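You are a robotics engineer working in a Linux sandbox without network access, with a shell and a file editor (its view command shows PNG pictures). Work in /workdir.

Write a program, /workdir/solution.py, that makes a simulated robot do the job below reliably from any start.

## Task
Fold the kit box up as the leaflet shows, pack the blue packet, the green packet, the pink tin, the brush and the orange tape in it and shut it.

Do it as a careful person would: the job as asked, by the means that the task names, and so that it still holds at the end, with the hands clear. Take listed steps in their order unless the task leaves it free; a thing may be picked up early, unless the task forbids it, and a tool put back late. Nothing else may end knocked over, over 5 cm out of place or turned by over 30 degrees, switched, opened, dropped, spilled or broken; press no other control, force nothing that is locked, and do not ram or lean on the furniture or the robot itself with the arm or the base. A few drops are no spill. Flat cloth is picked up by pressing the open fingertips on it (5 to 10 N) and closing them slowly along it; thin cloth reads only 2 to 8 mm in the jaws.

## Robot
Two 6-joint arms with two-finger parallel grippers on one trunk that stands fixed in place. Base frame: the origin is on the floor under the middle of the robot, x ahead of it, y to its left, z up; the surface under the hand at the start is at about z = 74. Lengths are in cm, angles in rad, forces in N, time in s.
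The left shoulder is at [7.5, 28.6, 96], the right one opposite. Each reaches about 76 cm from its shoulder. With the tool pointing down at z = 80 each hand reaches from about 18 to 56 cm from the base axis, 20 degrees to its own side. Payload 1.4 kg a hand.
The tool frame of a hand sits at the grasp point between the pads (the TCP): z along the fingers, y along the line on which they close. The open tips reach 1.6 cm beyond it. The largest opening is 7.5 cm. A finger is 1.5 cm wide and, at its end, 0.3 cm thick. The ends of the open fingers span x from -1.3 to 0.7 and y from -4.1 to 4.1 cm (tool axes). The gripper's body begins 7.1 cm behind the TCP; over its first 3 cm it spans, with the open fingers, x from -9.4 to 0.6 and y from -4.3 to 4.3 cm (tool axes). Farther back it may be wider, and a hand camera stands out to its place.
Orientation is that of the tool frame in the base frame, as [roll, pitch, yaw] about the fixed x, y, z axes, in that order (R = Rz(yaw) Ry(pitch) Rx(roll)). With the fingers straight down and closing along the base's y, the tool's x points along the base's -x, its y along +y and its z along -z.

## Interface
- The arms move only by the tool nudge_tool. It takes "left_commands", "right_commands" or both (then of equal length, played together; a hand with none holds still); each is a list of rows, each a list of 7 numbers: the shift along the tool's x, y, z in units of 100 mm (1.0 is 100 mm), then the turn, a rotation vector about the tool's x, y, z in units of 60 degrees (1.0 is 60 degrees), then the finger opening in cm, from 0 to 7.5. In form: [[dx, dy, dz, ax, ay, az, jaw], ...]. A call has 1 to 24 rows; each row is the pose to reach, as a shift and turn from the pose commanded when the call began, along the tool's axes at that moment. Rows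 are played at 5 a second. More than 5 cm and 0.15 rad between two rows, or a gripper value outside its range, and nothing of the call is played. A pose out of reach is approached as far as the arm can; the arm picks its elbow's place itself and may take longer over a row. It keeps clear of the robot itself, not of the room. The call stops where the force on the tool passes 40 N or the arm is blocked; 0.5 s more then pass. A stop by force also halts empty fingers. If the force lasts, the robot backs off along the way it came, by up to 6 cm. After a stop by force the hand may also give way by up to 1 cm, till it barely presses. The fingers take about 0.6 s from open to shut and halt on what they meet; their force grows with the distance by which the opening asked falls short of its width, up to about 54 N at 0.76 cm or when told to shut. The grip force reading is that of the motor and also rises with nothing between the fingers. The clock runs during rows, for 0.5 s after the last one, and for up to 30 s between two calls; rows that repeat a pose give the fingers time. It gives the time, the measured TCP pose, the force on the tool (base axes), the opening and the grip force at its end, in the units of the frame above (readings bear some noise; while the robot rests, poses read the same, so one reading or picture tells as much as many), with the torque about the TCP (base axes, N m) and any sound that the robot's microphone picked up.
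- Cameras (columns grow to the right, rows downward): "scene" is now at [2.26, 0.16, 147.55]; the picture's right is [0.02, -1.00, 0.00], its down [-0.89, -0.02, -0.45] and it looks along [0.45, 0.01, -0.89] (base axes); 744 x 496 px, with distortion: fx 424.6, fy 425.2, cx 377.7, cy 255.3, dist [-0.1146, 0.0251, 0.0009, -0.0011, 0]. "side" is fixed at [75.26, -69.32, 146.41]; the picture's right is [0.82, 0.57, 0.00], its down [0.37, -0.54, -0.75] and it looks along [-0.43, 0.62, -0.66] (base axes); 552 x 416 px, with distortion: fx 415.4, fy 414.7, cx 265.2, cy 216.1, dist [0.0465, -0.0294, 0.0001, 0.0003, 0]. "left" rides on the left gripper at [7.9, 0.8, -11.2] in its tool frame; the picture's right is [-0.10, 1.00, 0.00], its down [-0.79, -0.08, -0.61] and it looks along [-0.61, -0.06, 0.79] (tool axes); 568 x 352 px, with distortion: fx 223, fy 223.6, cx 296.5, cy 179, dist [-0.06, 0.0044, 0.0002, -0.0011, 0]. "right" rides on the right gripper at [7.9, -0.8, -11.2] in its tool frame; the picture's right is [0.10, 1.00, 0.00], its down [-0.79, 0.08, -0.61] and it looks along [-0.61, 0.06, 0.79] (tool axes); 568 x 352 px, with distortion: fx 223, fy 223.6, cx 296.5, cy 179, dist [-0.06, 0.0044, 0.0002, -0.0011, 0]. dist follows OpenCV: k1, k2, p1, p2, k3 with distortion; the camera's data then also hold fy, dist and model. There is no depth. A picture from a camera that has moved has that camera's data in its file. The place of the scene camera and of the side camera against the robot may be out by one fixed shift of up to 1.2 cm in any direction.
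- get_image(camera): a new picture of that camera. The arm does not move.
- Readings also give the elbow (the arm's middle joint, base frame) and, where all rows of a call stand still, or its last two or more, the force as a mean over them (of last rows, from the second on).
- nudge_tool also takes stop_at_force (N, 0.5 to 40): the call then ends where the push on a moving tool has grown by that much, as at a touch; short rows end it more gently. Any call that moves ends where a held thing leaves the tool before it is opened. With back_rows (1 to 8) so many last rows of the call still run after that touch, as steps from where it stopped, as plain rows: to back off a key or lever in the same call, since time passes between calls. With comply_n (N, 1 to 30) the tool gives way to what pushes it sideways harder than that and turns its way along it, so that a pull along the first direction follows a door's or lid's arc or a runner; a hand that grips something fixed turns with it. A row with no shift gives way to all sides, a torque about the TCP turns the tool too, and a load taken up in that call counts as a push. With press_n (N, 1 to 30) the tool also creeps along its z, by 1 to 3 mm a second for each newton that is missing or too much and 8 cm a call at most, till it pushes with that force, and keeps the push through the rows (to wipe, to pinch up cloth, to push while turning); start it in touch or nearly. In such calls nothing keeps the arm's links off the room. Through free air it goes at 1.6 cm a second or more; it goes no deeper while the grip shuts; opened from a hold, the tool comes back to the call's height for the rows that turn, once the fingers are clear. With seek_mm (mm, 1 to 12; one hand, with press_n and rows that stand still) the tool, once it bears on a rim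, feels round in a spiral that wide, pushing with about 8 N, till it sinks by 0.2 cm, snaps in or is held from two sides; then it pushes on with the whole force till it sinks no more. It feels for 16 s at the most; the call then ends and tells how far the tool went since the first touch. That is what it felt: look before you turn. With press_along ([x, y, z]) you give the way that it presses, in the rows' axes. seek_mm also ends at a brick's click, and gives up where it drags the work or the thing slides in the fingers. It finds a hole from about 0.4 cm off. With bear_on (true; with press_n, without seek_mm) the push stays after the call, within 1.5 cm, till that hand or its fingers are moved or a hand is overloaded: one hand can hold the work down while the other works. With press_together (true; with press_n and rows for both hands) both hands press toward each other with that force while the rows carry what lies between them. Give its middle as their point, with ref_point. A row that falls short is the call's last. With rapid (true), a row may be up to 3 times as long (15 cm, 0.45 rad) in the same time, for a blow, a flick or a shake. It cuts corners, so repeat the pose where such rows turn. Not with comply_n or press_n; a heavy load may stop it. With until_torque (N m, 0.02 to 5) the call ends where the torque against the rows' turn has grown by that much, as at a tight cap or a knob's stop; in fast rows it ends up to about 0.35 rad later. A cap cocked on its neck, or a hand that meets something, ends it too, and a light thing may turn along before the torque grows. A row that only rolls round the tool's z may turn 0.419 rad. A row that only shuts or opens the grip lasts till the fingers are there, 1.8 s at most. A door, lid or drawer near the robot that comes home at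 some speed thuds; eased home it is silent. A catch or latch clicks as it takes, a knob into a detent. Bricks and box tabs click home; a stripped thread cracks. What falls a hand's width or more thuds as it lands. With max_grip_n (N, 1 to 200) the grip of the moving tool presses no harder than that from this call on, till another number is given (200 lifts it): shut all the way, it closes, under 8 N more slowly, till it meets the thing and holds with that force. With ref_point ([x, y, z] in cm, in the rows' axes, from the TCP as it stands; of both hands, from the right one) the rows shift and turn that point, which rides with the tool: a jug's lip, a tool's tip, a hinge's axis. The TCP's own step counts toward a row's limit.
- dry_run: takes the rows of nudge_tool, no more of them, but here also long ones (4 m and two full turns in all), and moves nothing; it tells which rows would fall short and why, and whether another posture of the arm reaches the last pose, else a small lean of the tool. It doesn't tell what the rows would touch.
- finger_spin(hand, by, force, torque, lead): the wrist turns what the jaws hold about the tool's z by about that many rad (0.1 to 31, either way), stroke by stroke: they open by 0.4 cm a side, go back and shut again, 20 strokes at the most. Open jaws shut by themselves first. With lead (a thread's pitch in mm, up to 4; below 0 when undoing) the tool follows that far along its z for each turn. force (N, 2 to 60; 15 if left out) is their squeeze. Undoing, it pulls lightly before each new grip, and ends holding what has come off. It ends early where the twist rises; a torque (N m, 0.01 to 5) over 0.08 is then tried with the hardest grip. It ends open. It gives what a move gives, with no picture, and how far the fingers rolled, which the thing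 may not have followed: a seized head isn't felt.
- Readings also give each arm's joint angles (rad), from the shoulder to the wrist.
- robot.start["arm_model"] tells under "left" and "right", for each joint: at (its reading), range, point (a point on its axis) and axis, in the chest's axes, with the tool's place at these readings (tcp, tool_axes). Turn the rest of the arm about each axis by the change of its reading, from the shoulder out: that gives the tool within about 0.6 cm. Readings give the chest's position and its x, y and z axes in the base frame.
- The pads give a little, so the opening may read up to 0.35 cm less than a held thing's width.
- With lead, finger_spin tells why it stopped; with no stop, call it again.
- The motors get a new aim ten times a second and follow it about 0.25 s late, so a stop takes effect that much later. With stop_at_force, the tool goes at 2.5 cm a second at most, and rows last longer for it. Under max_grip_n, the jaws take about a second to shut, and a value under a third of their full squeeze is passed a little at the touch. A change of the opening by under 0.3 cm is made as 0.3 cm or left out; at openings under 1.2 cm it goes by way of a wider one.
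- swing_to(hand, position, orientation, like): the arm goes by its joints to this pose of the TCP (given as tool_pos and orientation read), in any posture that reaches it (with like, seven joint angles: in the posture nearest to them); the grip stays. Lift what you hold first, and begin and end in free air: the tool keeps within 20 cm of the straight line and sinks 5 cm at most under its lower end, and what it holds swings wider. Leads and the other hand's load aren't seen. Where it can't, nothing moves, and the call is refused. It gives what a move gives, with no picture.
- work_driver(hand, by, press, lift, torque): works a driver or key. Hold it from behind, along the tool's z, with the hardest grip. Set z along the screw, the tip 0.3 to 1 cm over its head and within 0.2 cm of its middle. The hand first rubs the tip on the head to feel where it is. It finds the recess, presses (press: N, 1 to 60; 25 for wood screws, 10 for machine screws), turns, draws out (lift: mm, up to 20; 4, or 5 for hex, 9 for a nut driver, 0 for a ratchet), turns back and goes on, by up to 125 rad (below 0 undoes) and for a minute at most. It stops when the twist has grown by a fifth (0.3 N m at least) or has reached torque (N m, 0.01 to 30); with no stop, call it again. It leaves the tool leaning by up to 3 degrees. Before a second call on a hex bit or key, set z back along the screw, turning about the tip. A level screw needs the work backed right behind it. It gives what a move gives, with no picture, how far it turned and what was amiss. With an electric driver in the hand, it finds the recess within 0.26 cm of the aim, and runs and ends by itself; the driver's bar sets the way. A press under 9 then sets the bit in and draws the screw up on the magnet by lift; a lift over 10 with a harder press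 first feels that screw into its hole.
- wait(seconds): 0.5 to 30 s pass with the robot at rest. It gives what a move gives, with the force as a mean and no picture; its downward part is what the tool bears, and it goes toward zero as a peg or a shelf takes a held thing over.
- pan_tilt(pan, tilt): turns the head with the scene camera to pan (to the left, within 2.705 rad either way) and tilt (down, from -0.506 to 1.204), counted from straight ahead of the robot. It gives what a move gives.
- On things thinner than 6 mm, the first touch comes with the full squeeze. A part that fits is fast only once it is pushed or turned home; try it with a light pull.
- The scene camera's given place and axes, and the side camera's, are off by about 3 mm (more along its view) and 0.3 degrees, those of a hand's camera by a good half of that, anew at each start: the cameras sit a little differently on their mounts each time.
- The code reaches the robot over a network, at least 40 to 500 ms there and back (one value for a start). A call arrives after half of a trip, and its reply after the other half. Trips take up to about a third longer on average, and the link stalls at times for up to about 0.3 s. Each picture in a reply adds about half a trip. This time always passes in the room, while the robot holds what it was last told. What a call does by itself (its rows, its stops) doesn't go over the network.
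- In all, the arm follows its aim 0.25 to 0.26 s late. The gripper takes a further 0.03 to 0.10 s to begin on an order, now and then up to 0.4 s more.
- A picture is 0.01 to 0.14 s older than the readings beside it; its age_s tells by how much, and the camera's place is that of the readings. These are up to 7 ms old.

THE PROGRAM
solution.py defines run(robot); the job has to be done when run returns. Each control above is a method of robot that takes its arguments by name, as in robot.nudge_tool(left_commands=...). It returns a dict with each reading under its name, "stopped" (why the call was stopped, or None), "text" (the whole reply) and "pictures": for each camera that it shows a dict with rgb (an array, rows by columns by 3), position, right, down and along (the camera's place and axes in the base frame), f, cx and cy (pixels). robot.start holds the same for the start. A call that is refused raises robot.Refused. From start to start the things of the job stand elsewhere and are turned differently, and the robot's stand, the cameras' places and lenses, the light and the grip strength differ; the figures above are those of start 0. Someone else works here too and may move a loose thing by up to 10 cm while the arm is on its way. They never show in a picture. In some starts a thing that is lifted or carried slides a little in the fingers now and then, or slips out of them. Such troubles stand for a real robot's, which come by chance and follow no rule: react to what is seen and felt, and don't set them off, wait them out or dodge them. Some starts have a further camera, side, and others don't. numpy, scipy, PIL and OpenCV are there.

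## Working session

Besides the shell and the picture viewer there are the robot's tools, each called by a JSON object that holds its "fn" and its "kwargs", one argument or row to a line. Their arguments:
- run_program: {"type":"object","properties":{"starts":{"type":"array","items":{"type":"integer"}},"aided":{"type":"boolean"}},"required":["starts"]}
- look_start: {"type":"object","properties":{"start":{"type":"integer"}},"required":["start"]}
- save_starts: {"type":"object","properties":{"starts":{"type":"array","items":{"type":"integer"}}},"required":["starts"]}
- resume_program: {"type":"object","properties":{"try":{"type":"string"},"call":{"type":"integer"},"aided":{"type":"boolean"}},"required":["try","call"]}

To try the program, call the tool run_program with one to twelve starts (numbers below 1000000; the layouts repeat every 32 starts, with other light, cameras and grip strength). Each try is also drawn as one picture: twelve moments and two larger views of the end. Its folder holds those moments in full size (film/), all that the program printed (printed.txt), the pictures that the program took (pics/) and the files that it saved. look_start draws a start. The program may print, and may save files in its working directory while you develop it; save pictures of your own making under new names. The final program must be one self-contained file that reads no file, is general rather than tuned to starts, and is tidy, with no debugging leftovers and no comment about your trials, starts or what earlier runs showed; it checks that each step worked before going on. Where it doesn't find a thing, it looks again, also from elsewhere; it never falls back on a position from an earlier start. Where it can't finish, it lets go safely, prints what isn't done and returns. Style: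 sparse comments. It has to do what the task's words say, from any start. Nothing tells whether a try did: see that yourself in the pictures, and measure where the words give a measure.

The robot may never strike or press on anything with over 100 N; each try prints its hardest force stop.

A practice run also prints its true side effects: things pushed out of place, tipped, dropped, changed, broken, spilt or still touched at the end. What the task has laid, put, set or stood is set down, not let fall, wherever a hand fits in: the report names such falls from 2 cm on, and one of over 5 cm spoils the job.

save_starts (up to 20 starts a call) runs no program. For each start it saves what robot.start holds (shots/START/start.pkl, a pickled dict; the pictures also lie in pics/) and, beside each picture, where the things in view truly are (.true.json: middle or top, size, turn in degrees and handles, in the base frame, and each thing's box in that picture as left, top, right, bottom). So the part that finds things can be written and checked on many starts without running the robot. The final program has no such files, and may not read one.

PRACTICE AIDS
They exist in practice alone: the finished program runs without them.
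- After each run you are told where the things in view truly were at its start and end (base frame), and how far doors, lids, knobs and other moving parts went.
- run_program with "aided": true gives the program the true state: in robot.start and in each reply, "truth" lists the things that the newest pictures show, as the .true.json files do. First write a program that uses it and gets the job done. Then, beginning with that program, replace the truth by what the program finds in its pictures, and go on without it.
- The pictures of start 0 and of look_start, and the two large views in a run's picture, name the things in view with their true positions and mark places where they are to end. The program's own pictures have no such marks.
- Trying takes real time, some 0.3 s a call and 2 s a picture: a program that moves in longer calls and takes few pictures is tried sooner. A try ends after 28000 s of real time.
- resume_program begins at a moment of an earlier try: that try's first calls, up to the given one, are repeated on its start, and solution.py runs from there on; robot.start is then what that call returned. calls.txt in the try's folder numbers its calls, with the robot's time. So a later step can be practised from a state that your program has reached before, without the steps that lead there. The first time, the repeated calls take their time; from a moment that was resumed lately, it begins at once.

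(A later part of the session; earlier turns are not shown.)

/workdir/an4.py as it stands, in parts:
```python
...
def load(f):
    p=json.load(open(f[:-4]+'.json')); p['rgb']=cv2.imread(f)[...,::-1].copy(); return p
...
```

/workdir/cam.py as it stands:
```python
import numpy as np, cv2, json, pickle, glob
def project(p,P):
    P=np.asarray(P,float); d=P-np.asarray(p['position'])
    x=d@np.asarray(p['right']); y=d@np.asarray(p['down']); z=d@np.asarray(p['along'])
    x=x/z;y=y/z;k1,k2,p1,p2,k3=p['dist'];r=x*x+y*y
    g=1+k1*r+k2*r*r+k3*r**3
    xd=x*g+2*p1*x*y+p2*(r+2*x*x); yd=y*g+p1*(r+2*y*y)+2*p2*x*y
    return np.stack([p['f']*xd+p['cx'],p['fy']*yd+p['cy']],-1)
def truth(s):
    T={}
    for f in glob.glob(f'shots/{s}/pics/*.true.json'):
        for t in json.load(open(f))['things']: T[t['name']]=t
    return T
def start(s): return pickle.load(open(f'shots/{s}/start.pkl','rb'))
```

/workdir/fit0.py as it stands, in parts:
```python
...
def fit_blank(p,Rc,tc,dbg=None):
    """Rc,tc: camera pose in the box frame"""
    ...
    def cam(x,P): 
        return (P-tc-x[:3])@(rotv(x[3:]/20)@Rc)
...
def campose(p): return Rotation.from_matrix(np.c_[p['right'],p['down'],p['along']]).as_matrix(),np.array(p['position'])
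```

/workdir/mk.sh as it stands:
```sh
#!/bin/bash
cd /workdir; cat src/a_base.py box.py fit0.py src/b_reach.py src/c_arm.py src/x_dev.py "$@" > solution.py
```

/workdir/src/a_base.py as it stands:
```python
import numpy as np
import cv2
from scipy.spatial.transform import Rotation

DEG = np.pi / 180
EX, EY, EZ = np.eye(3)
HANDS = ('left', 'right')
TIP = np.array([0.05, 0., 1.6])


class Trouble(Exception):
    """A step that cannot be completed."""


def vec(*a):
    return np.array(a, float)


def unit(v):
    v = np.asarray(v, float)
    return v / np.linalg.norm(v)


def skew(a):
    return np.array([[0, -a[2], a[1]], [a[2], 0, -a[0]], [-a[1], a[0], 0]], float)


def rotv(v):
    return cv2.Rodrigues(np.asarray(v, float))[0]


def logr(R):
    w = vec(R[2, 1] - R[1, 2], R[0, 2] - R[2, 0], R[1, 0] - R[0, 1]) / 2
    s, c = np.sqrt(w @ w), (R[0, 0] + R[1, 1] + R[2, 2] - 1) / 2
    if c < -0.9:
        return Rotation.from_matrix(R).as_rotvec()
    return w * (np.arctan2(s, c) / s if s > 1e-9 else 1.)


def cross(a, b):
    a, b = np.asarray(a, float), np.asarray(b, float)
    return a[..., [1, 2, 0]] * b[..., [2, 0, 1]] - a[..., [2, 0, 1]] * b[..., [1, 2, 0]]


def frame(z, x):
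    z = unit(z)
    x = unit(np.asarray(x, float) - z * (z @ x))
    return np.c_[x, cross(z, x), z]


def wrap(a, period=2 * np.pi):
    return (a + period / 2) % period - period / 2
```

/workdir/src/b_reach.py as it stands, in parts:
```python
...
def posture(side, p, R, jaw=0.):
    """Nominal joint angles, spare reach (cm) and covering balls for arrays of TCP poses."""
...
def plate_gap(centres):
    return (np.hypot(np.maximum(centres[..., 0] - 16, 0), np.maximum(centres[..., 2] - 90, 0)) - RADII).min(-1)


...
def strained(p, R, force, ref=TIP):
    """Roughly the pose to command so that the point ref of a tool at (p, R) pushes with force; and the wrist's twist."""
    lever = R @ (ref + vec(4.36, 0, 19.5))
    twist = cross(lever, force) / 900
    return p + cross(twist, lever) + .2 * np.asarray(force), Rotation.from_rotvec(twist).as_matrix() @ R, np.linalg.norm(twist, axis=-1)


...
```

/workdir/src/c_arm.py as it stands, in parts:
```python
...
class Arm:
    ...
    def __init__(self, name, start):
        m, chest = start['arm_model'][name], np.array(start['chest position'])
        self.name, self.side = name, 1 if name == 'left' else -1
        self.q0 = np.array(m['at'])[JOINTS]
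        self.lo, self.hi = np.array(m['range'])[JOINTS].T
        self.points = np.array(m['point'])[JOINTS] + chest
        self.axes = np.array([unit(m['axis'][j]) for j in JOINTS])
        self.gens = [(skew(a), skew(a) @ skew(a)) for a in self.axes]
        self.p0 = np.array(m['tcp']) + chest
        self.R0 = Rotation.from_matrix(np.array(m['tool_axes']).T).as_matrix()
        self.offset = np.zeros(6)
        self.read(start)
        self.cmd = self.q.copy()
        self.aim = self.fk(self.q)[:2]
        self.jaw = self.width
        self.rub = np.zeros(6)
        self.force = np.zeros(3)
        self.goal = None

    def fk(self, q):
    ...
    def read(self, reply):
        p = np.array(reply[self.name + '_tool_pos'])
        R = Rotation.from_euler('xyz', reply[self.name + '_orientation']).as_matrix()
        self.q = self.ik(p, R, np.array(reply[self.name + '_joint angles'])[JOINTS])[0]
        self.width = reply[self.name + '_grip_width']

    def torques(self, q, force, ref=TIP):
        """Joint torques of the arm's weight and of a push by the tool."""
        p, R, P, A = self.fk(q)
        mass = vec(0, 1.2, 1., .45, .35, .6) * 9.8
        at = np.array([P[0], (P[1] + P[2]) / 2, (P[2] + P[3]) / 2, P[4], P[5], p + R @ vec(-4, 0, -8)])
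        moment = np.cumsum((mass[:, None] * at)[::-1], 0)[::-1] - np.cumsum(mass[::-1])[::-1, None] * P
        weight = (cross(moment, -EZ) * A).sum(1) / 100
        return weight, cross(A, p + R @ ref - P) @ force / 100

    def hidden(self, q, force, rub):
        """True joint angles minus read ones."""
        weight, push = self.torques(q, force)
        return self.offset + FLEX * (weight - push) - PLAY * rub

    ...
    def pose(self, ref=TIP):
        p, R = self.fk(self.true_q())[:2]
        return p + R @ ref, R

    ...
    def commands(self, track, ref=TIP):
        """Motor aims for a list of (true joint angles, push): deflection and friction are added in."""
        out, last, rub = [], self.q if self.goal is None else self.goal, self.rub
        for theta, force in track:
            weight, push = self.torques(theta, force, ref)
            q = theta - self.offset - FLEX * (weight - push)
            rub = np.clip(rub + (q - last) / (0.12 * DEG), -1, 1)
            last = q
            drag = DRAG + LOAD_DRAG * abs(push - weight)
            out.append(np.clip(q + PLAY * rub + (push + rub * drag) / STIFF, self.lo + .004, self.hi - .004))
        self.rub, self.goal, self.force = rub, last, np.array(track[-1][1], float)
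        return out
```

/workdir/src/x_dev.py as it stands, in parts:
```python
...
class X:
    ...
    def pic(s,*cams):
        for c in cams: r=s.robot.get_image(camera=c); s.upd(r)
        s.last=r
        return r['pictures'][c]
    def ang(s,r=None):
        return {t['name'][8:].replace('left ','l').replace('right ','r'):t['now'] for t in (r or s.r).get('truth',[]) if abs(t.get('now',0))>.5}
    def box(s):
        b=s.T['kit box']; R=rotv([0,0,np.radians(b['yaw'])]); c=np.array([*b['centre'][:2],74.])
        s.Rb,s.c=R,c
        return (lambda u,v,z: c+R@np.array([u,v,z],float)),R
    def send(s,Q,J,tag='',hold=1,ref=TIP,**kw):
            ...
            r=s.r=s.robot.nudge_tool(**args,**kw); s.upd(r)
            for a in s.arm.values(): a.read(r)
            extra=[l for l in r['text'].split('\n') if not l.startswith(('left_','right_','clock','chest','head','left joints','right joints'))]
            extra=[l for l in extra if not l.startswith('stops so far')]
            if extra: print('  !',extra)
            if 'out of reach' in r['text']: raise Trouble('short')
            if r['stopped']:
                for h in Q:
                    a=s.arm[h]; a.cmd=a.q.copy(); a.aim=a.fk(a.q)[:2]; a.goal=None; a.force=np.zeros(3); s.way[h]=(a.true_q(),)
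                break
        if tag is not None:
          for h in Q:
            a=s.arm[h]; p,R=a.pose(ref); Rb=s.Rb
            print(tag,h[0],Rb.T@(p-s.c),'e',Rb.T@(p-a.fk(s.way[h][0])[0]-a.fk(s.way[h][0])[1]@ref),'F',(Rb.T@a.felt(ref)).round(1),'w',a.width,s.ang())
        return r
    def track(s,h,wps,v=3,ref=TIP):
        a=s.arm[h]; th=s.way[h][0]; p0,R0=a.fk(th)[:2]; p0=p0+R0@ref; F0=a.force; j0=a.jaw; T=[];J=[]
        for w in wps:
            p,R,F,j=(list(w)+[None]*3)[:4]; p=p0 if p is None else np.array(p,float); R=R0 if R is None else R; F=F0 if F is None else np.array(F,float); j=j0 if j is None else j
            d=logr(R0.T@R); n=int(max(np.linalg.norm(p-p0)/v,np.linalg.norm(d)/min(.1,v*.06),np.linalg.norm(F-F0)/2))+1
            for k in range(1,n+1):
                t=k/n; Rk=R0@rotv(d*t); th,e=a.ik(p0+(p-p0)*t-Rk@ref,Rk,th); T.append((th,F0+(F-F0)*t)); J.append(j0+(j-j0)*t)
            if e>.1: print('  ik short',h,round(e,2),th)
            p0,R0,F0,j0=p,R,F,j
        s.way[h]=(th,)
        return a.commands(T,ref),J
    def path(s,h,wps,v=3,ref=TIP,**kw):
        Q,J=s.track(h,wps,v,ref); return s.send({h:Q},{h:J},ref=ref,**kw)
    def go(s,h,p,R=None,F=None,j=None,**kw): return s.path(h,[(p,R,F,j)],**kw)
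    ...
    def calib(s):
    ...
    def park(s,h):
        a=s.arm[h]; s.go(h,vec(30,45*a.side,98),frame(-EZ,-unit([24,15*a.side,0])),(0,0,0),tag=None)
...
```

{"fn": "run_program", "kwargs": {
  "starts": [4],
  "aided": true
}}

```text
start 4: the program ran to its end; ended at 87 s after 71 calls; force stops 0; side effects: wj kit is still touched; wj kit left side is still touched; picture: runs/032_start4/film.png
truly, at the start (base frame, cm): kit box middle [47.6, -4.0, 74.1], turned 2.0 degrees; blue packet middle [66.5, -30.0, 74.9], turned -73.0 degrees; kit box inside top [47.6, -3.8, 74.3], turned 2.0 degrees; green packet middle [56.8, -35.4, 74.9], turned 11.0 degrees; pink tin middle [48.4, -46.1, 74.8], turned 81.0 degrees; brush middle [48.3, 37.9, 74.9], turned 5.0 degrees; orange tape middle [63.0, 34.1, 74.9], turned -2.0 degrees; kit box lid flap middle [46.7, 29.7, 74.1], turned to 0.0 degrees (shut 90.0, open 0.0); kit box left lid wing middle [35.3, 18.9, 74.1], turned to 0.0 degrees (shut 90.0, open 0.0); kit box lid middle [47.0, 18.9, 74.1], turned to 0.0 degrees (shut 90.0, open 0.0); kit box left front ear middle [35.3, -16.1, 74.1], turned to -0.0 degrees (shut 90.0, open 0.0); kit box inner wall middle [48.1, -21.5, 74.1], turned to -0.0 degrees (shut 90.0, open 0.0); kit box right lid wing middle [58.7, 19.6, 74.1], turned to 0.0 degrees (shut 90.0, open 0.0); kit box wall top middle [48.0, -18.6, 74.1], turned to -0.0 degrees (shut 90.0, open 0.0)
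truly, at the end (base frame, cm): kit box middle [47.0, -4.4, 74.1], turned 1.0 degrees; blue packet middle [66.5, -30.0, 74.9], turned -73.0 degrees; kit box inside top [47.0, -4.2, 74.3], turned 1.0 degrees; green packet middle [56.8, -35.4, 74.9], turned 11.0 degrees; pink tin middle [48.4, -46.1, 74.8], turned 81.0 degrees; brush middle [48.3, 37.9, 74.9], turned 5.0 degrees; orange tape middle [63.0, 34.1, 74.9], turned -2.0 degrees; kit box left side middle [34.4, -4.7, 74.9], turned to 16.4 degrees (shut 90.0, open 0.0); kit box left front ear middle [34.6, -16.4, 74.9], turned to -0.0 degrees (shut 90.0, open 0.0); kit box back wall middle [46.7, 7.3, 74.1], turned to 0.1 degrees (shut 90.0, open 0.0); kit box front wall middle [47.2, -16.1, 74.2], turned to 0.0 degrees (shut 90.0, open 0.0); kit box left back ear middle [34.1, 7.0, 74.9], turned to 0.0 degrees (shut 90.0, open 0.0); kit box wall top middle [47.3, -19.0, 74.2], turned to -0.0 degrees (shut 90.0, open 0.0); kit box right side middle [59.7, -4.1, 74.2], turned to 0.0 degrees (shut 90.0, open 0.0); kit box inner wall middle [47.4, -21.9, 74.2], turned to -0.0 degrees (shut 90.0, open 0.0); kit box right back ear middle [59.4, 7.6, 74.2], turned to 0.1 degrees (shut 90.0, open 0.0)
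truly, parts that move: kit box lid flap turns from 90 (shut) to 0 (open) degrees: 0 at the start, 0 to 0 on the way, 0 at the end; kit box left lid wing turns from 90 (shut) to 0 (open) degrees: 0 at the start, 0 to 0 on the way, 0 at the end; kit box lid turns from 90 (shut) to 0 (open) degrees: 0 at the start, 0 to 0 on the way, 0 at the end; kit box left front ear turns from 90 (shut) to 0 (open) degrees: -0 at the start, -0 to -0 on the way, -0 at the end; kit box inner wall turns from 90 (shut) to 0 (open) degrees: -0 at the start, -0 to -0 on the way, -0 at the end; kit box right lid wing turns from 90 (shut) to 0 (open) degrees: 0 at the start, 0 to 0 on the way, 0 at the end; kit box wall top turns from 90 (shut) to 0 (open) degrees: -0 at the start, -0 to -0 on the way, -0 at the end; kit box front wall turns from 90 (shut) to 0 (open) degrees: -0 at the start, -0 to -0 on the way, 0 at the end
every row is in reach
cal left 4 [ 1.84 -3.32  2.72 -3.18  2.63  1.14] [ 0.12 -0.01  0.08] 0.09
cal right 4 [-0.58  0.99 -1.68  1.81  0.65  4.16] [-0.09  0.06  0.02] 0.08
holder [ 6.8  6.8  6.1 17.   0.9  1.6 -0.6] [-0.02 -0.5  -0.87] [-0.85  0.46 -0.25]
 l [-3.3  -1.17  1.5 ] e [-0.3  -0.17  1.2 ] F [ 0.5 -0.1 -5.5] w 0.0 {}
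 l [-4.28 -1.16  1.51] e [ 1.22 -0.16  1.21] F [ -3.4  -0.6 -16.9] w 0.0 {}
[46.9, -4.4, 74.1]
land r [-16.29  -5.11   0.06] e [-0.09 -0.11  0.06] F [ 0.9  0.6 -1.8] w 4.51 {}
push [-15.    -5.25  -0.03] F [ 1.2 -0.2  2.7] f 2.7 N 1.2 0.1 [46.9, 74.1]
A5 [-15.03  -5.26   0.25] F [ 0.4 -0.7  5.8] f 5.8 N 0.1 3.5 [46.9, 74.1]
A10 [-15.01  -5.3    0.77] F [ 1.6 -0.1  4.8] f 5.0 N 0.8 9.1 [46.9, 74.1]
A15 [-14.94  -5.34   1.23] F [2.4 0.1 5.2] f 5.6 N 1.1 13.7 [46.9, 74.1]
A20 [-14.99  -5.37   1.44] F [ 1.8 -0.5  7.1] f 7.3 N 0.0 13.8 [46.9, 74.1]
A30 [-14.99  -5.43   2.15] F [ 3.3 -0.1  5.1] f 5.9 N 1.5 18.0 [46.9, 74.1]
A45 [-14.67  -5.43   2.9 ] F [ 3.8 -0.4  5.2] f 6.4 N 1.1 26.3 [46.9, 74.1]
A60 [-14.4   -5.5    3.33] F [ 5.2 -0.6  4.9] f 6.9 N 1.9 31.4 [46.9, 74.1]
A75 [-14.03  -5.52   3.79] F [ 8.5  0.2 -0.3] f 5.0 N 7.0 37.8 [46.9, 74.1]
back [-14.06  -5.53   3.68] F [ 4.9 -0.   2.1] f 4.6 N 2.7 36.0 [46.9, 74.1]
back [-14.28  -5.45   3.46] F [ 2.9 -0.1  2.4] f 3.6 N 1.1 33.2 [46.9, 74.1]
back [-14.64  -5.32   2.89] F [ 0.2 -1.1  5.1] f 4.6 N -2.1 26.3 [46.9, 74.1]
back [-14.91  -5.2    2.47] F [ 0.3 -0.3  1.5] f 1.5 N -0.3 20.9 [46.9, 74.1]
back [-14.93  -4.96   1.55] F [-0.4 -0.2  0.8] f 0.6 N -0.6 16.0 [46.9, 74.1]
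again [-15.07  -5.35   2.44] F [1.  0.2 0.2] f 0.5 N 0.9 17.7 [46.9, 74.1]
again [-14.92  -5.44   2.86] F [ 1.8 -0.1  2. ] f 2.5 N 0.9 22.3 [46.9, 74.1]
again [-14.69  -5.52   3.21] F [ 3.2 -0.3  3. ] f 4.1 N 1.5 26.5 [46.9, 74.1]
again [-14.5   -5.6    3.47] F [ 5.3 -0.3  2.6] f 4.9 N 3.3 29.7 [46.9, 74.1]
again [-14.3   -5.6    3.78] F [ 8.7  0.4 -1.3] f 3.8 N 8.0 33.7 [46.9, 74.1]
off [-14.96  -4.94   1.76] F [ 1.3  0.6 -2.5] f -2.0 N 1.9 16.4 [47.0, 74.1]
```

```bash
cd /workdir; cat > an9.py <<'E'
import sys,json,glob
from cam import *
exec(''.join(open(f).read() for f in ('src/a_base.py','box.py','fit0.py','src/b_reach.py','src/c_arm.py')))
np.set_printoptions(precision=2,suppress=True,linewidth=160)
st=start(4); b=truth(4)['kit box']; Rb=rotv([0,0,np.radians(b['yaw'])]); c=vec(*b['centre'][:2],74); dbg=[]
for f in sorted(glob.glob('runs/032_start4/pics/*_left.png'))[:5]:
    p=json.load(open(f[:-3]+'json')); p['rgb']=cv2.imread(f)[...,::-1].copy(); Rc,tc=campose(p)
    R,t,n,m,sd,rms=fit_blank(p,Rb.T@Rc,Rb.T@(tc-c),dbg); print(f[-12:],tc,Rb@t+c-tc,logr(Rb@R@Rc.T)/DEG,n,m,sd,round(rms,2),p['f'])
cv2.imwrite('v/a.png',np.vstack([np.hstack(dbg[1:3]),np.hstack(dbg[3:5])]))
E
python3 an9.py; cat runs/032_start4/pics/003_left.json
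```

```text
000_left.png [ 27.06  49.49 106.31] [ 0.3  -2.38  0.03] [ 1.41 -0.44 -2.41] 136 377 [0.4  0.44 0.6  0.19 0.21 0.17] 0.46 223.0
003_left.png [ 30.72  21.93 100.71] [-0.89 -0.46 -0.09] [ 1.21 -3.73  0.01] 334 443 [0.13 0.11 0.11 0.05 0.08 0.05] 0.31 223.0
008_left.png [28.25 12.28 97.1 ] [-0.89 -0.59 -0.16] [ 1.22 -3.43  0.1 ] 285 346 [0.11 0.11 0.13 0.05 0.09 0.06] 0.35 223.0
013_left.png [41.97 25.55 96.16] [-0.91 -0.67  0.77] [ 0.95 -3.45  0.79] 233 360 [0.19 0.08 0.14 0.07 0.12 0.06] 0.39 223.0
017_left.png [31.22 26.26 96.97] [-0.8  -0.72  0.12] [ 1.16 -3.99 -0.67] 192 486 [0.12 0.14 0.17 0.09 0.11 0.06] 0.35 223.0
{"position": [30.72, 21.93, 100.71], "right": [0.4254, 0.9048, 0.0203], "down": [0.5774, -0.2886, 0.7638], "along": [0.6969, -0.3132, -0.6452], "f": 223.0, "cx": 296.5, "cy": 179.0, "fy": 223.6, "dist": [-0.06, 0.0044, 0.0002, -0.0011, 0], "model": "radial", "age_s": 0.102}
```

View /workdir/v/a.png

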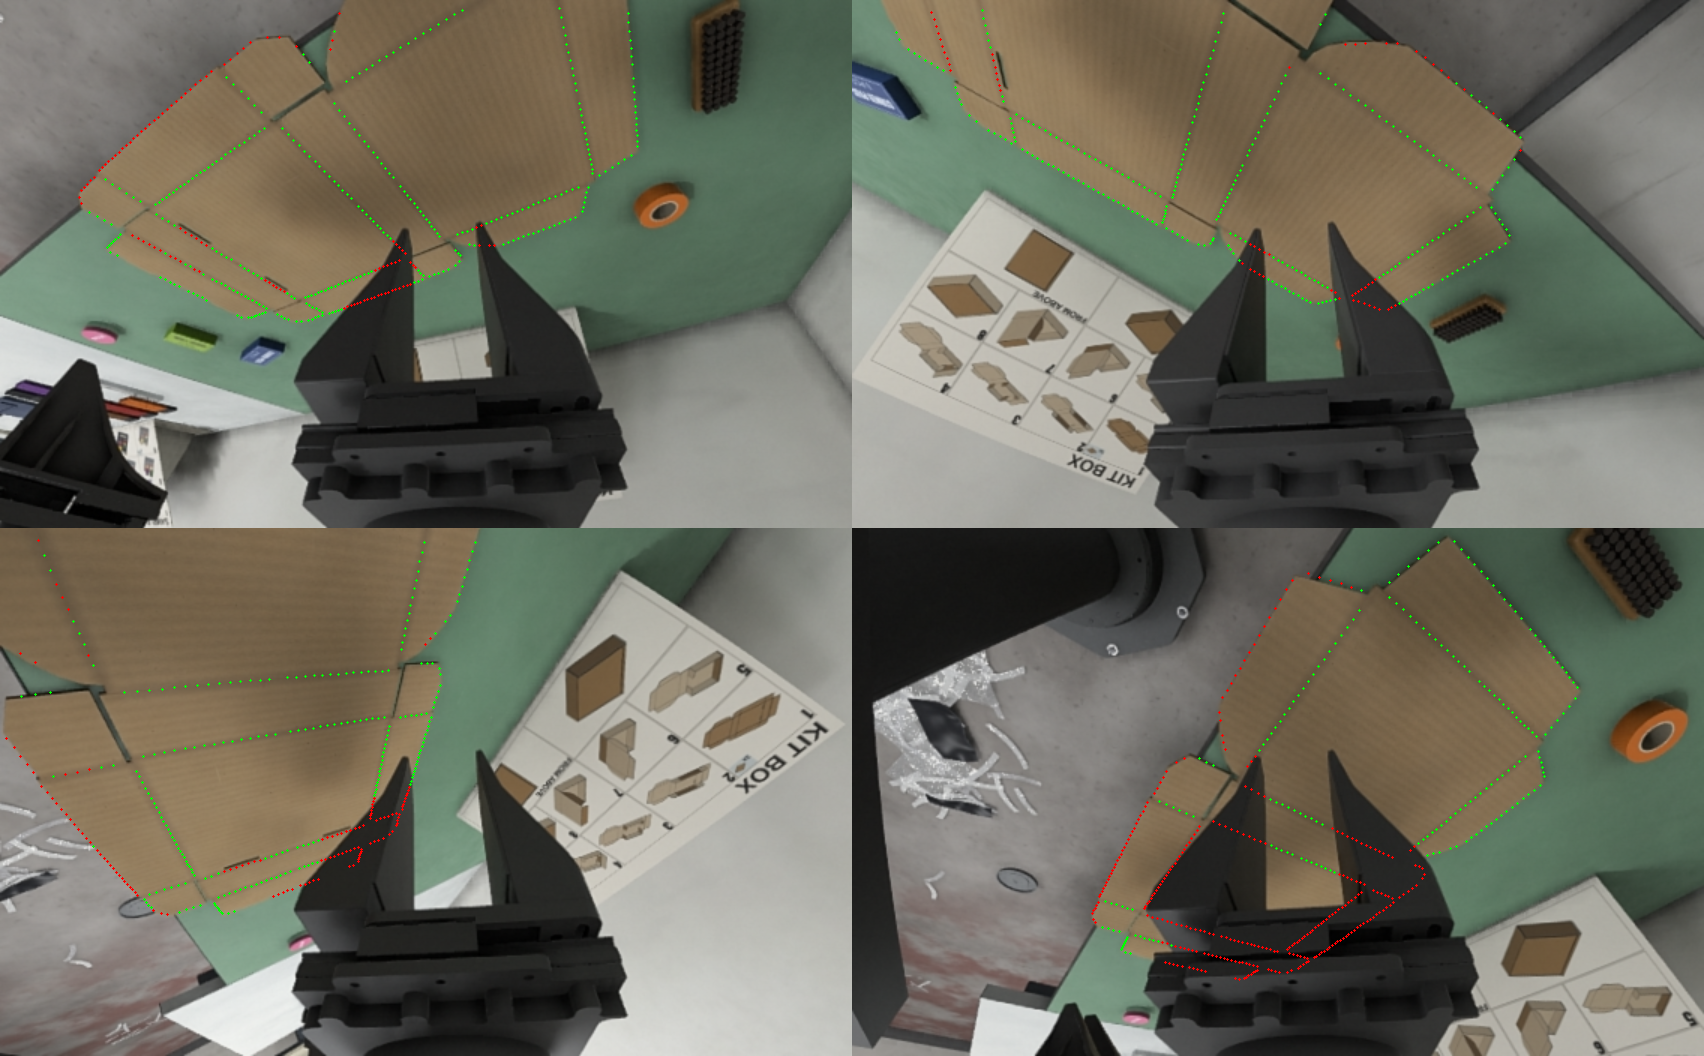

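```bash
cd /workdir; python3 - <<'E'
import cv2,numpy as np
im=cv2.imread('runs/032_start4/pics/013_left.png')
src=np.float32([[843,722-528],[745,905-528+40],[460,820-528],[622,572-528]])/1.5
src=np.float32([[843,194],[700,352*1.5-60],[460,292],[622,44]])/1.5
im2=cv2.imread('runs/003_start4/pics/005_scene.png')
a=cv2.resize(im[20:300,300:568],None,fx=3,fy=3,interpolation=cv2.INTER_CUBIC)[::-1,::-1]
b=cv2.resize(cv2.imread('runs/032_start4/pics/008_left.png')[110:352,0:268],None,fx=3,fy=3,interpolation=cv2.INTER_CUBIC)[::-1,::-1]
cv2.imwrite('v/a.png',np.hstack([a[:726],b]))
E
```

```text
(no output)
```

View /workdir/v/a.png

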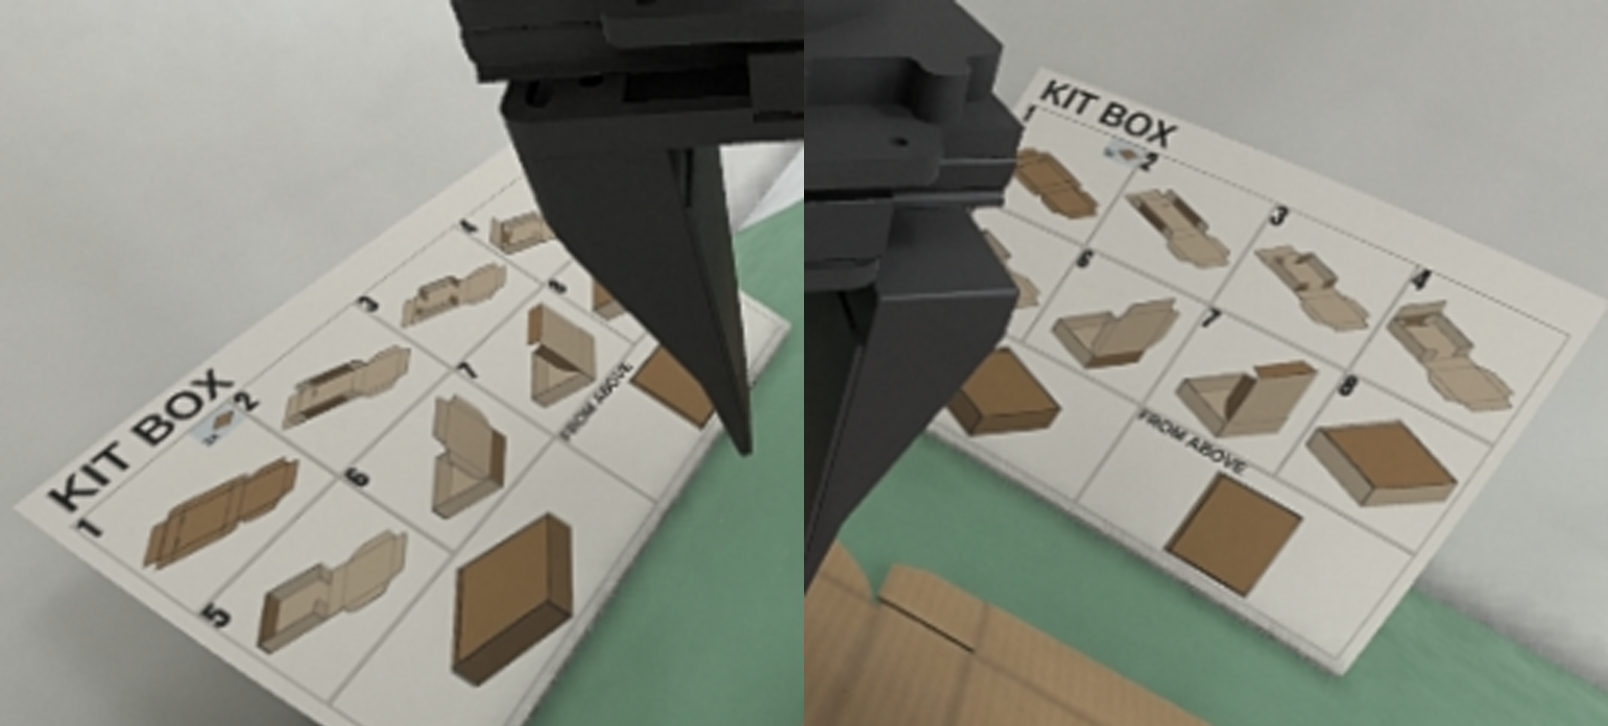

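```bash
cd /workdir; python3 - <<'E'
s=open('src/c_arm.py').read()
s=s.replace("self.force = np.zeros(3)","self.force = np.zeros(6)")
s=s.replace("cross(A, p + R @ ref - P) @ force / 100","(cross(A, p + R @ ref - P) @ force[:3] + A @ force[3:]) / 100")
s=s.replace("weight, push = self.torques(q, force)\n","weight, push = self.torques(q, force, self.ref)\n").replace("        self.goal = None\n","        self.ref = TIP\n        self.goal = None\n")
s=s.replace("self.rub, self.goal, self.force = rub, last, np.array(track[-1][1], float)","self.rub, self.goal, self.force, self.ref = rub, last, np.array(track[-1][1], float), ref")
open('src/c_arm.py','w').write(s)
s=open('src/x_dev.py').read()
s=s.replace("a.force=np.zeros(3)","a.force=np.zeros(6)").replace("F=F0 if F is None else np.array(F,float)","F=F0 if F is None else np.r_[F,0,0,0][:6]").replace("np.linalg.norm(F-F0)/2)","np.linalg.norm((F-F0)[:3])/3)")
open('src/x_dev.py','w').write(s)
E
cat > e19.py <<'E'
FLAT={'lside':((-10.15,0),(-1,0),5.05,6),'rside':((10.15,0),(1,0),5.05,6),'lwing':((-9.7,24),(-1,0),4.35,3),'rwing':((9.7,24),(1,0),4.35,3),'flap':((0,31.55),(0,1),4.37,5),'inner':((0,-14.9),(0,-1),4.92,2)}
TN={'lside':'left side','rside':'right side','lwing':'left lid wing','rwing':'right lid wing','flap':'lid flap','inner':'inner wall'}
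def pinch(x,name,G,P,rmax=26):
    B,Rb=x.box(); hp,o,L,half=FLAT[name]; o=Rb@vec(*o,0); e=cross(o,EZ); best=None
    def stroke(t,sx,rock,w):
        def st(r,w,lift,H=0,P=P,gap=0):
            R=rotv(e*r*DEG)@rotv(o*rock*DEG)@frame(-EZ,sx*e); so=np.sign(R[:,1]@o)
            ref=vec(.7 if R[2,0]<0 else -.6,-so*(w/2+.2),1.6)
            return B(*hp,.3)+e*t+o*(L+gap-w-.2),R,np.r_[-o*H-EZ*P,e*lift*w],ref
        return st
    for h in HANDS:
        for t in np.linspace(-half,half,5):
            for sx in (1,-1):
                for rock in range(-35,36,7):
                    st=stroke(t,sx,rock,0); M=[]
                    for w in (st(-3,6.2,-5),st(rmax,6.2,7,.3*P)):
                        p,R,F,ref=w; pc,Rc,tw=strained(p-R@ref,R,F[:3],ref)
                        for pp,RR in ((p-R@ref+3*EZ,R),(p-R@ref,R),(pc,Rc)):
                            q,sp,c=posture(x.arm[h].side,pp,RR,6); M+=[sp-1,plate_gap(c)]
                        M.append((.2-tw)*40)
                    sc=np.exp(-np.array(M)).sum()+.002*abs(t)
                    if best is None or sc<best[0]: best=sc,h,t,sx,rock,min(M)
    sc,h,t,sx,rock,m=best; a=x.arm[h]
    if m<-.5: print(name,'no plan',best); return
    o2='left' if h=='right' else 'right'
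    if a is not getattr(x,'used',None): x.park(o2)
    x.used=a; st=stroke(t,sx,rock,0); J=min(7.5,L+2.15)
    p,R,F,ref=st(-3.5,J,-.3*P,gap=.7)
    x.go(h,p+8*EZ,R,j=J,tag=None,ref=ref); x.path(h,[(p+1*EZ,),(p,),(None,None,F)],v=1,tag=None,ref=ref)
    z=a.pose(ref)[0][2]-74; lean=np.degrees(np.arcsin(a.pose()[1][2,1]*np.sign(R[:,1]@o)))
    a.jaw=0; x.go(h,p,R,F,j=0,tag=None,max_grip_n=G,hold=3,ref=ref); w=a.width; g=x.r[h+'_finger_force']
    W=[st(r,w+.1,lift,H*P) for r,lift,H in ((-3,-.2*P,0),(0,1,0),(10,5,.1),(rmax,7,.3))]; ref=W[0][3]
    r=x.path(h,[k[:3] for k in W],v=1,tag=None,ref=ref); A=x.ang(); w2,g2=a.width,r[h+'_finger_force']
    a.jaw=7.5; x.go(h,None,None,(0,0,-3),tag=None,hold=1,j=7.5,max_grip_n=200,ref=ref)
    x.path(h,[(p+2*EZ,st(10,w,0)[1],(0,0,0)),(p+9*EZ,)],tag=None,ref=ref)
    print(name,G,P,h,t,rock,'m %.1f z %.2f lean %.1f'%(m,z,lean),'w',w,g,'->',w2,g2,A,x.ang())
def run(robot):
    import os
    x=X(robot); x.calib(); x.box(); x.park('left'); x.park('right'); print(os.getcwd(),os.path.exists('/workdir/cam.py'))
    for n,G,P in (('lside',16,22),('rside',16,22),('inner',19,24),('lwing',14,20),('rwing',14,20),('flap',16,22)):
        pinch(x,n,G,P); x.pic('scene')
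E
./mk.sh e19.py; for s in 12 27; do python3 mock.py $s | grep -v "^cal\|^ok" | cut -c1-100; done
```

```text
/workdir True
lside no plan (np.float64(94.34114581406493), 'right', np.float64(0.0), -1, -14, np.float64(-4.54637
rside no plan (np.float64(95.0217437568039), 'right', np.float64(6.0), 1, 14, np.float64(-4.54637227
inner no plan (np.float64(295.03105454171015), 'right', np.float64(0.0), 1, 14, np.float64(-5.686951
lwing no plan (np.float64(30.166226004675345), 'left', np.float64(0.0), 1, 14, np.float64(-3.4057929
rwing no plan (np.float64(30.18160585128035), 'left', np.float64(-3.0), -1, -14, np.float64(-3.40579
flap no plan (np.float64(94.31543060545147), 'left', np.float64(0.0), -1, -14, np.float64(-4.5463722
/workdir True
lside no plan (np.float64(94.31893212015737), 'right', np.float64(0.0), -1, -14, np.float64(-4.54637
rside no plan (np.float64(154.4674880755641), 'right', np.float64(6.0), 1, 21, np.float64(-4.7498255
inner no plan (np.float64(295.0311805716197), 'right', np.float64(0.0), 1, 14, np.float64(-5.6869515
lwing no plan (np.float64(30.156807883295524), 'left', np.float64(0.0), 1, 14, np.float64(-3.4057929
rwing no plan (np.float64(30.24439575250127), 'left', np.float64(-3.0), -1, -14, np.float64(-3.40579
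flap no plan (np.float64(94.31539121784839), 'left', np.float64(0.0), -1, -14, np.float64(-4.5463722
```

```bash
cd /workdir; ls; cat mk.sh; cat src/a_base.py; cat src/b_reach.py
```

```text
an1.py
an2.py
an3.py
an4.py
an5.py
an6.py
an7.py
an8.py
an9.py
box.py
cam.py
e1.py
e10.py
e11.py
e12.py
e13.py
e14.py
e15.py
e16.py
e17.py
e18.py
e19.py
e2.py
e3.py
e4.py
e5.py
e6.py
e7.py
e8.py
e9.py
fit0.py
lib0.py
lib1.py
mk.sh
mock.py
mont.py
pics
runs
shots
solution.py
src
start0
v
#!/bin/bash
cd /workdir; cat src/a_base.py box.py fit0.py src/b_reach.py src/c_arm.py src/x_dev.py "$@" > solution.py
import numpy as np
import cv2
from scipy.spatial.transform import Rotation

DEG = np.pi / 180
EX, EY, EZ = np.eye(3)
HANDS = ('left', 'right')
TIP = np.array([0.05, 0., 1.6])


class Trouble(Exception):
    """A step that cannot be completed."""


def vec(*a):
    return np.array(a, float)


def unit(v):
    v = np.asarray(v, float)
    return v / np.linalg.norm(v)


def skew(a):
    return np.array([[0, -a[2], a[1]], [a[2], 0, -a[0]], [-a[1], a[0], 0]], float)


def rotv(v):
    return cv2.Rodrigues(np.asarray(v, float))[0]


def logr(R):
    w = vec(R[2, 1] - R[1, 2], R[0, 2] - R[2, 0], R[1, 0] - R[0, 1]) / 2
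    s, c = np.sqrt(w @ w), (R[0, 0] + R[1, 1] + R[2, 2] - 1) / 2
    if c < -0.9:
        return Rotation.from_matrix(R).as_rotvec()
    return w * (np.arctan2(s, c) / s if s > 1e-9 else 1.)


def cross(a, b):
    a, b = np.asarray(a, float), np.asarray(b, float)
    return a[..., [1, 2, 0]] * b[..., [2, 0, 1]] - a[..., [2, 0, 1]] * b[..., [1, 2, 0]]


def frame(z, x):
    z = unit(z)
    x = unit(np.asarray(x, float) - z * (z @ x))
    return np.c_[x, cross(z, x), z]


def wrap(a, period=2 * np.pi):
    return (a + period / 2) % period - period / 2


# ---------------------------------------------------------------- reach and clearance

LOW, HIGH = vec(-2.58, -1.54, .3, -1.54, .03, -2.06), vec(3.02, 2.06, 3.05, 1.54, 3.11, 2.06)
# x, y, z, radius, share of the jaw's opening in y
BALLS = np.array([[-4.4, 0, -12, 3.2, 0], [7.9, 0, -11.2, 2.2, 0], [3, 0, -12, 1, 0], [-4.4, 0, -16.7, 3.6, 0]] +
                 [[x, y * s, z, r, k * s] for s in (1, -1) for x, y, z, r, k in
                  ((-1.2, 2.6, -8.6, 2.5, 0), (-7.6, 2.6, -8.6, 2.5, 0), (-1.3, .8, -2.8, 1.9, .5), (-1.2, 1.3, -5.8, 2, .5), (-5.2, 1.3, -5.8, 2, .5))])
RADII = np.r_[BALLS[:, 3], 4.2, 4.5, 4, 4]


def posture(side, p, R, jaw=0.):
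    """Nominal joint angles, spare reach (cm) and covering balls for arrays of TCP poses."""
    z, x = R[..., 2], R[..., 0]
    w = p - 4.36 * x - 16.65 * z
    turn = np.arctan2(w[..., 1] - 30 * side, w[..., 0] - 6)
    out = np.stack([np.cos(turn), np.sin(turn), 0 * turn], -1)
    n = cross(EZ, out)
    pitch = np.arctan2((z * out).sum(-1), z[..., 2]) % (2 * np.pi)
    link = np.sin(pitch)[..., None] * out + np.cos(pitch)[..., None] * EZ
    wrist, shoulder = w - 7.39 * link, vec(6, 30 * side, 96) + 2 * out
    a, b = ((wrist - shoulder) * out).sum(-1), wrist[..., 2] - 96
    d = np.hypot(a, b)
    bend = np.arccos(np.clip((d * d - 26.4 ** 2 - 25.22 ** 2) / (2 * 26.4 * 25.22), -1, 1))
    lift = np.arctan2(a, b) - np.arctan2(25.22 * np.sin(bend), 26.4 + 25.22 * np.cos(bend))
    inward = cross(n, link)
    q = np.stack([-side * turn, lift, bend + .242, pitch - lift - bend - .242, np.pi / 2 + side * np.arcsin((z * n).sum(-1)),
                  -side * np.arctan2((cross(inward, x) * z).sum(-1), (inward * x).sum(-1))], -1)
    spare = np.minimum(51.3 - d, 20 * np.minimum(q - LOW, HIGH - q).min(-1))
    elbow = shoulder + 26.4 * (np.sin(lift)[..., None] * out + np.cos(lift)[..., None] * EZ)
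    centres = np.concatenate([p[..., None, :] + (BALLS[:, :3] + jaw * BALLS[:, 4:] * EY) @ np.swapaxes(R, -1, -2),
                              np.stack([w - 5 * inward] + [wrist + (elbow - wrist) * t for t in (0, .25, .5)], -2)], -2)
    return q, spare, centres


def plate_gap(centres):
    return (np.hypot(np.maximum(centres[..., 0] - 16, 0), np.maximum(centres[..., 2] - 90, 0)) - RADII).min(-1)


def arm_gap(a, b):
    return (np.linalg.norm(a[..., :, None, :] - b[..., None, :, :], axis=-1) - RADII[:, None] - RADII).min((-1, -2))


def strained(p, R, force, ref=TIP):
    """Roughly the pose to command so that the point ref of a tool at (p, R) pushes with force; and the wrist's twist."""
    lever = R @ (ref + vec(4.36, 0, 19.5))
    twist = cross(lever, force) / 900
    return p + cross(twist, lever) + .2 * np.asarray(force), Rotation.from_rotvec(twist).as_matrix() @ R, np.linalg.norm(twist, axis=-1)


def leanings(limit, step=10 * DEG, rolls=24):
    """Tool orientations that point down within limit."""
    n = int(limit / step + 1e-6)
    tilts = np.array([(a, b, 0) for a in range(-n, n + 1) for b in range(-n, n + 1) if np.hypot(a, b) <= n + .3]) * step
    spins = np.array([rotv(EZ * 2 * np.pi * k / rolls) @ frame(-EZ, -EX) for k in range(rolls)])
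    return (Rotation.from_rotvec(tilts).as_matrix()[:, None] @ spins).reshape(-1, 3, 3)
```

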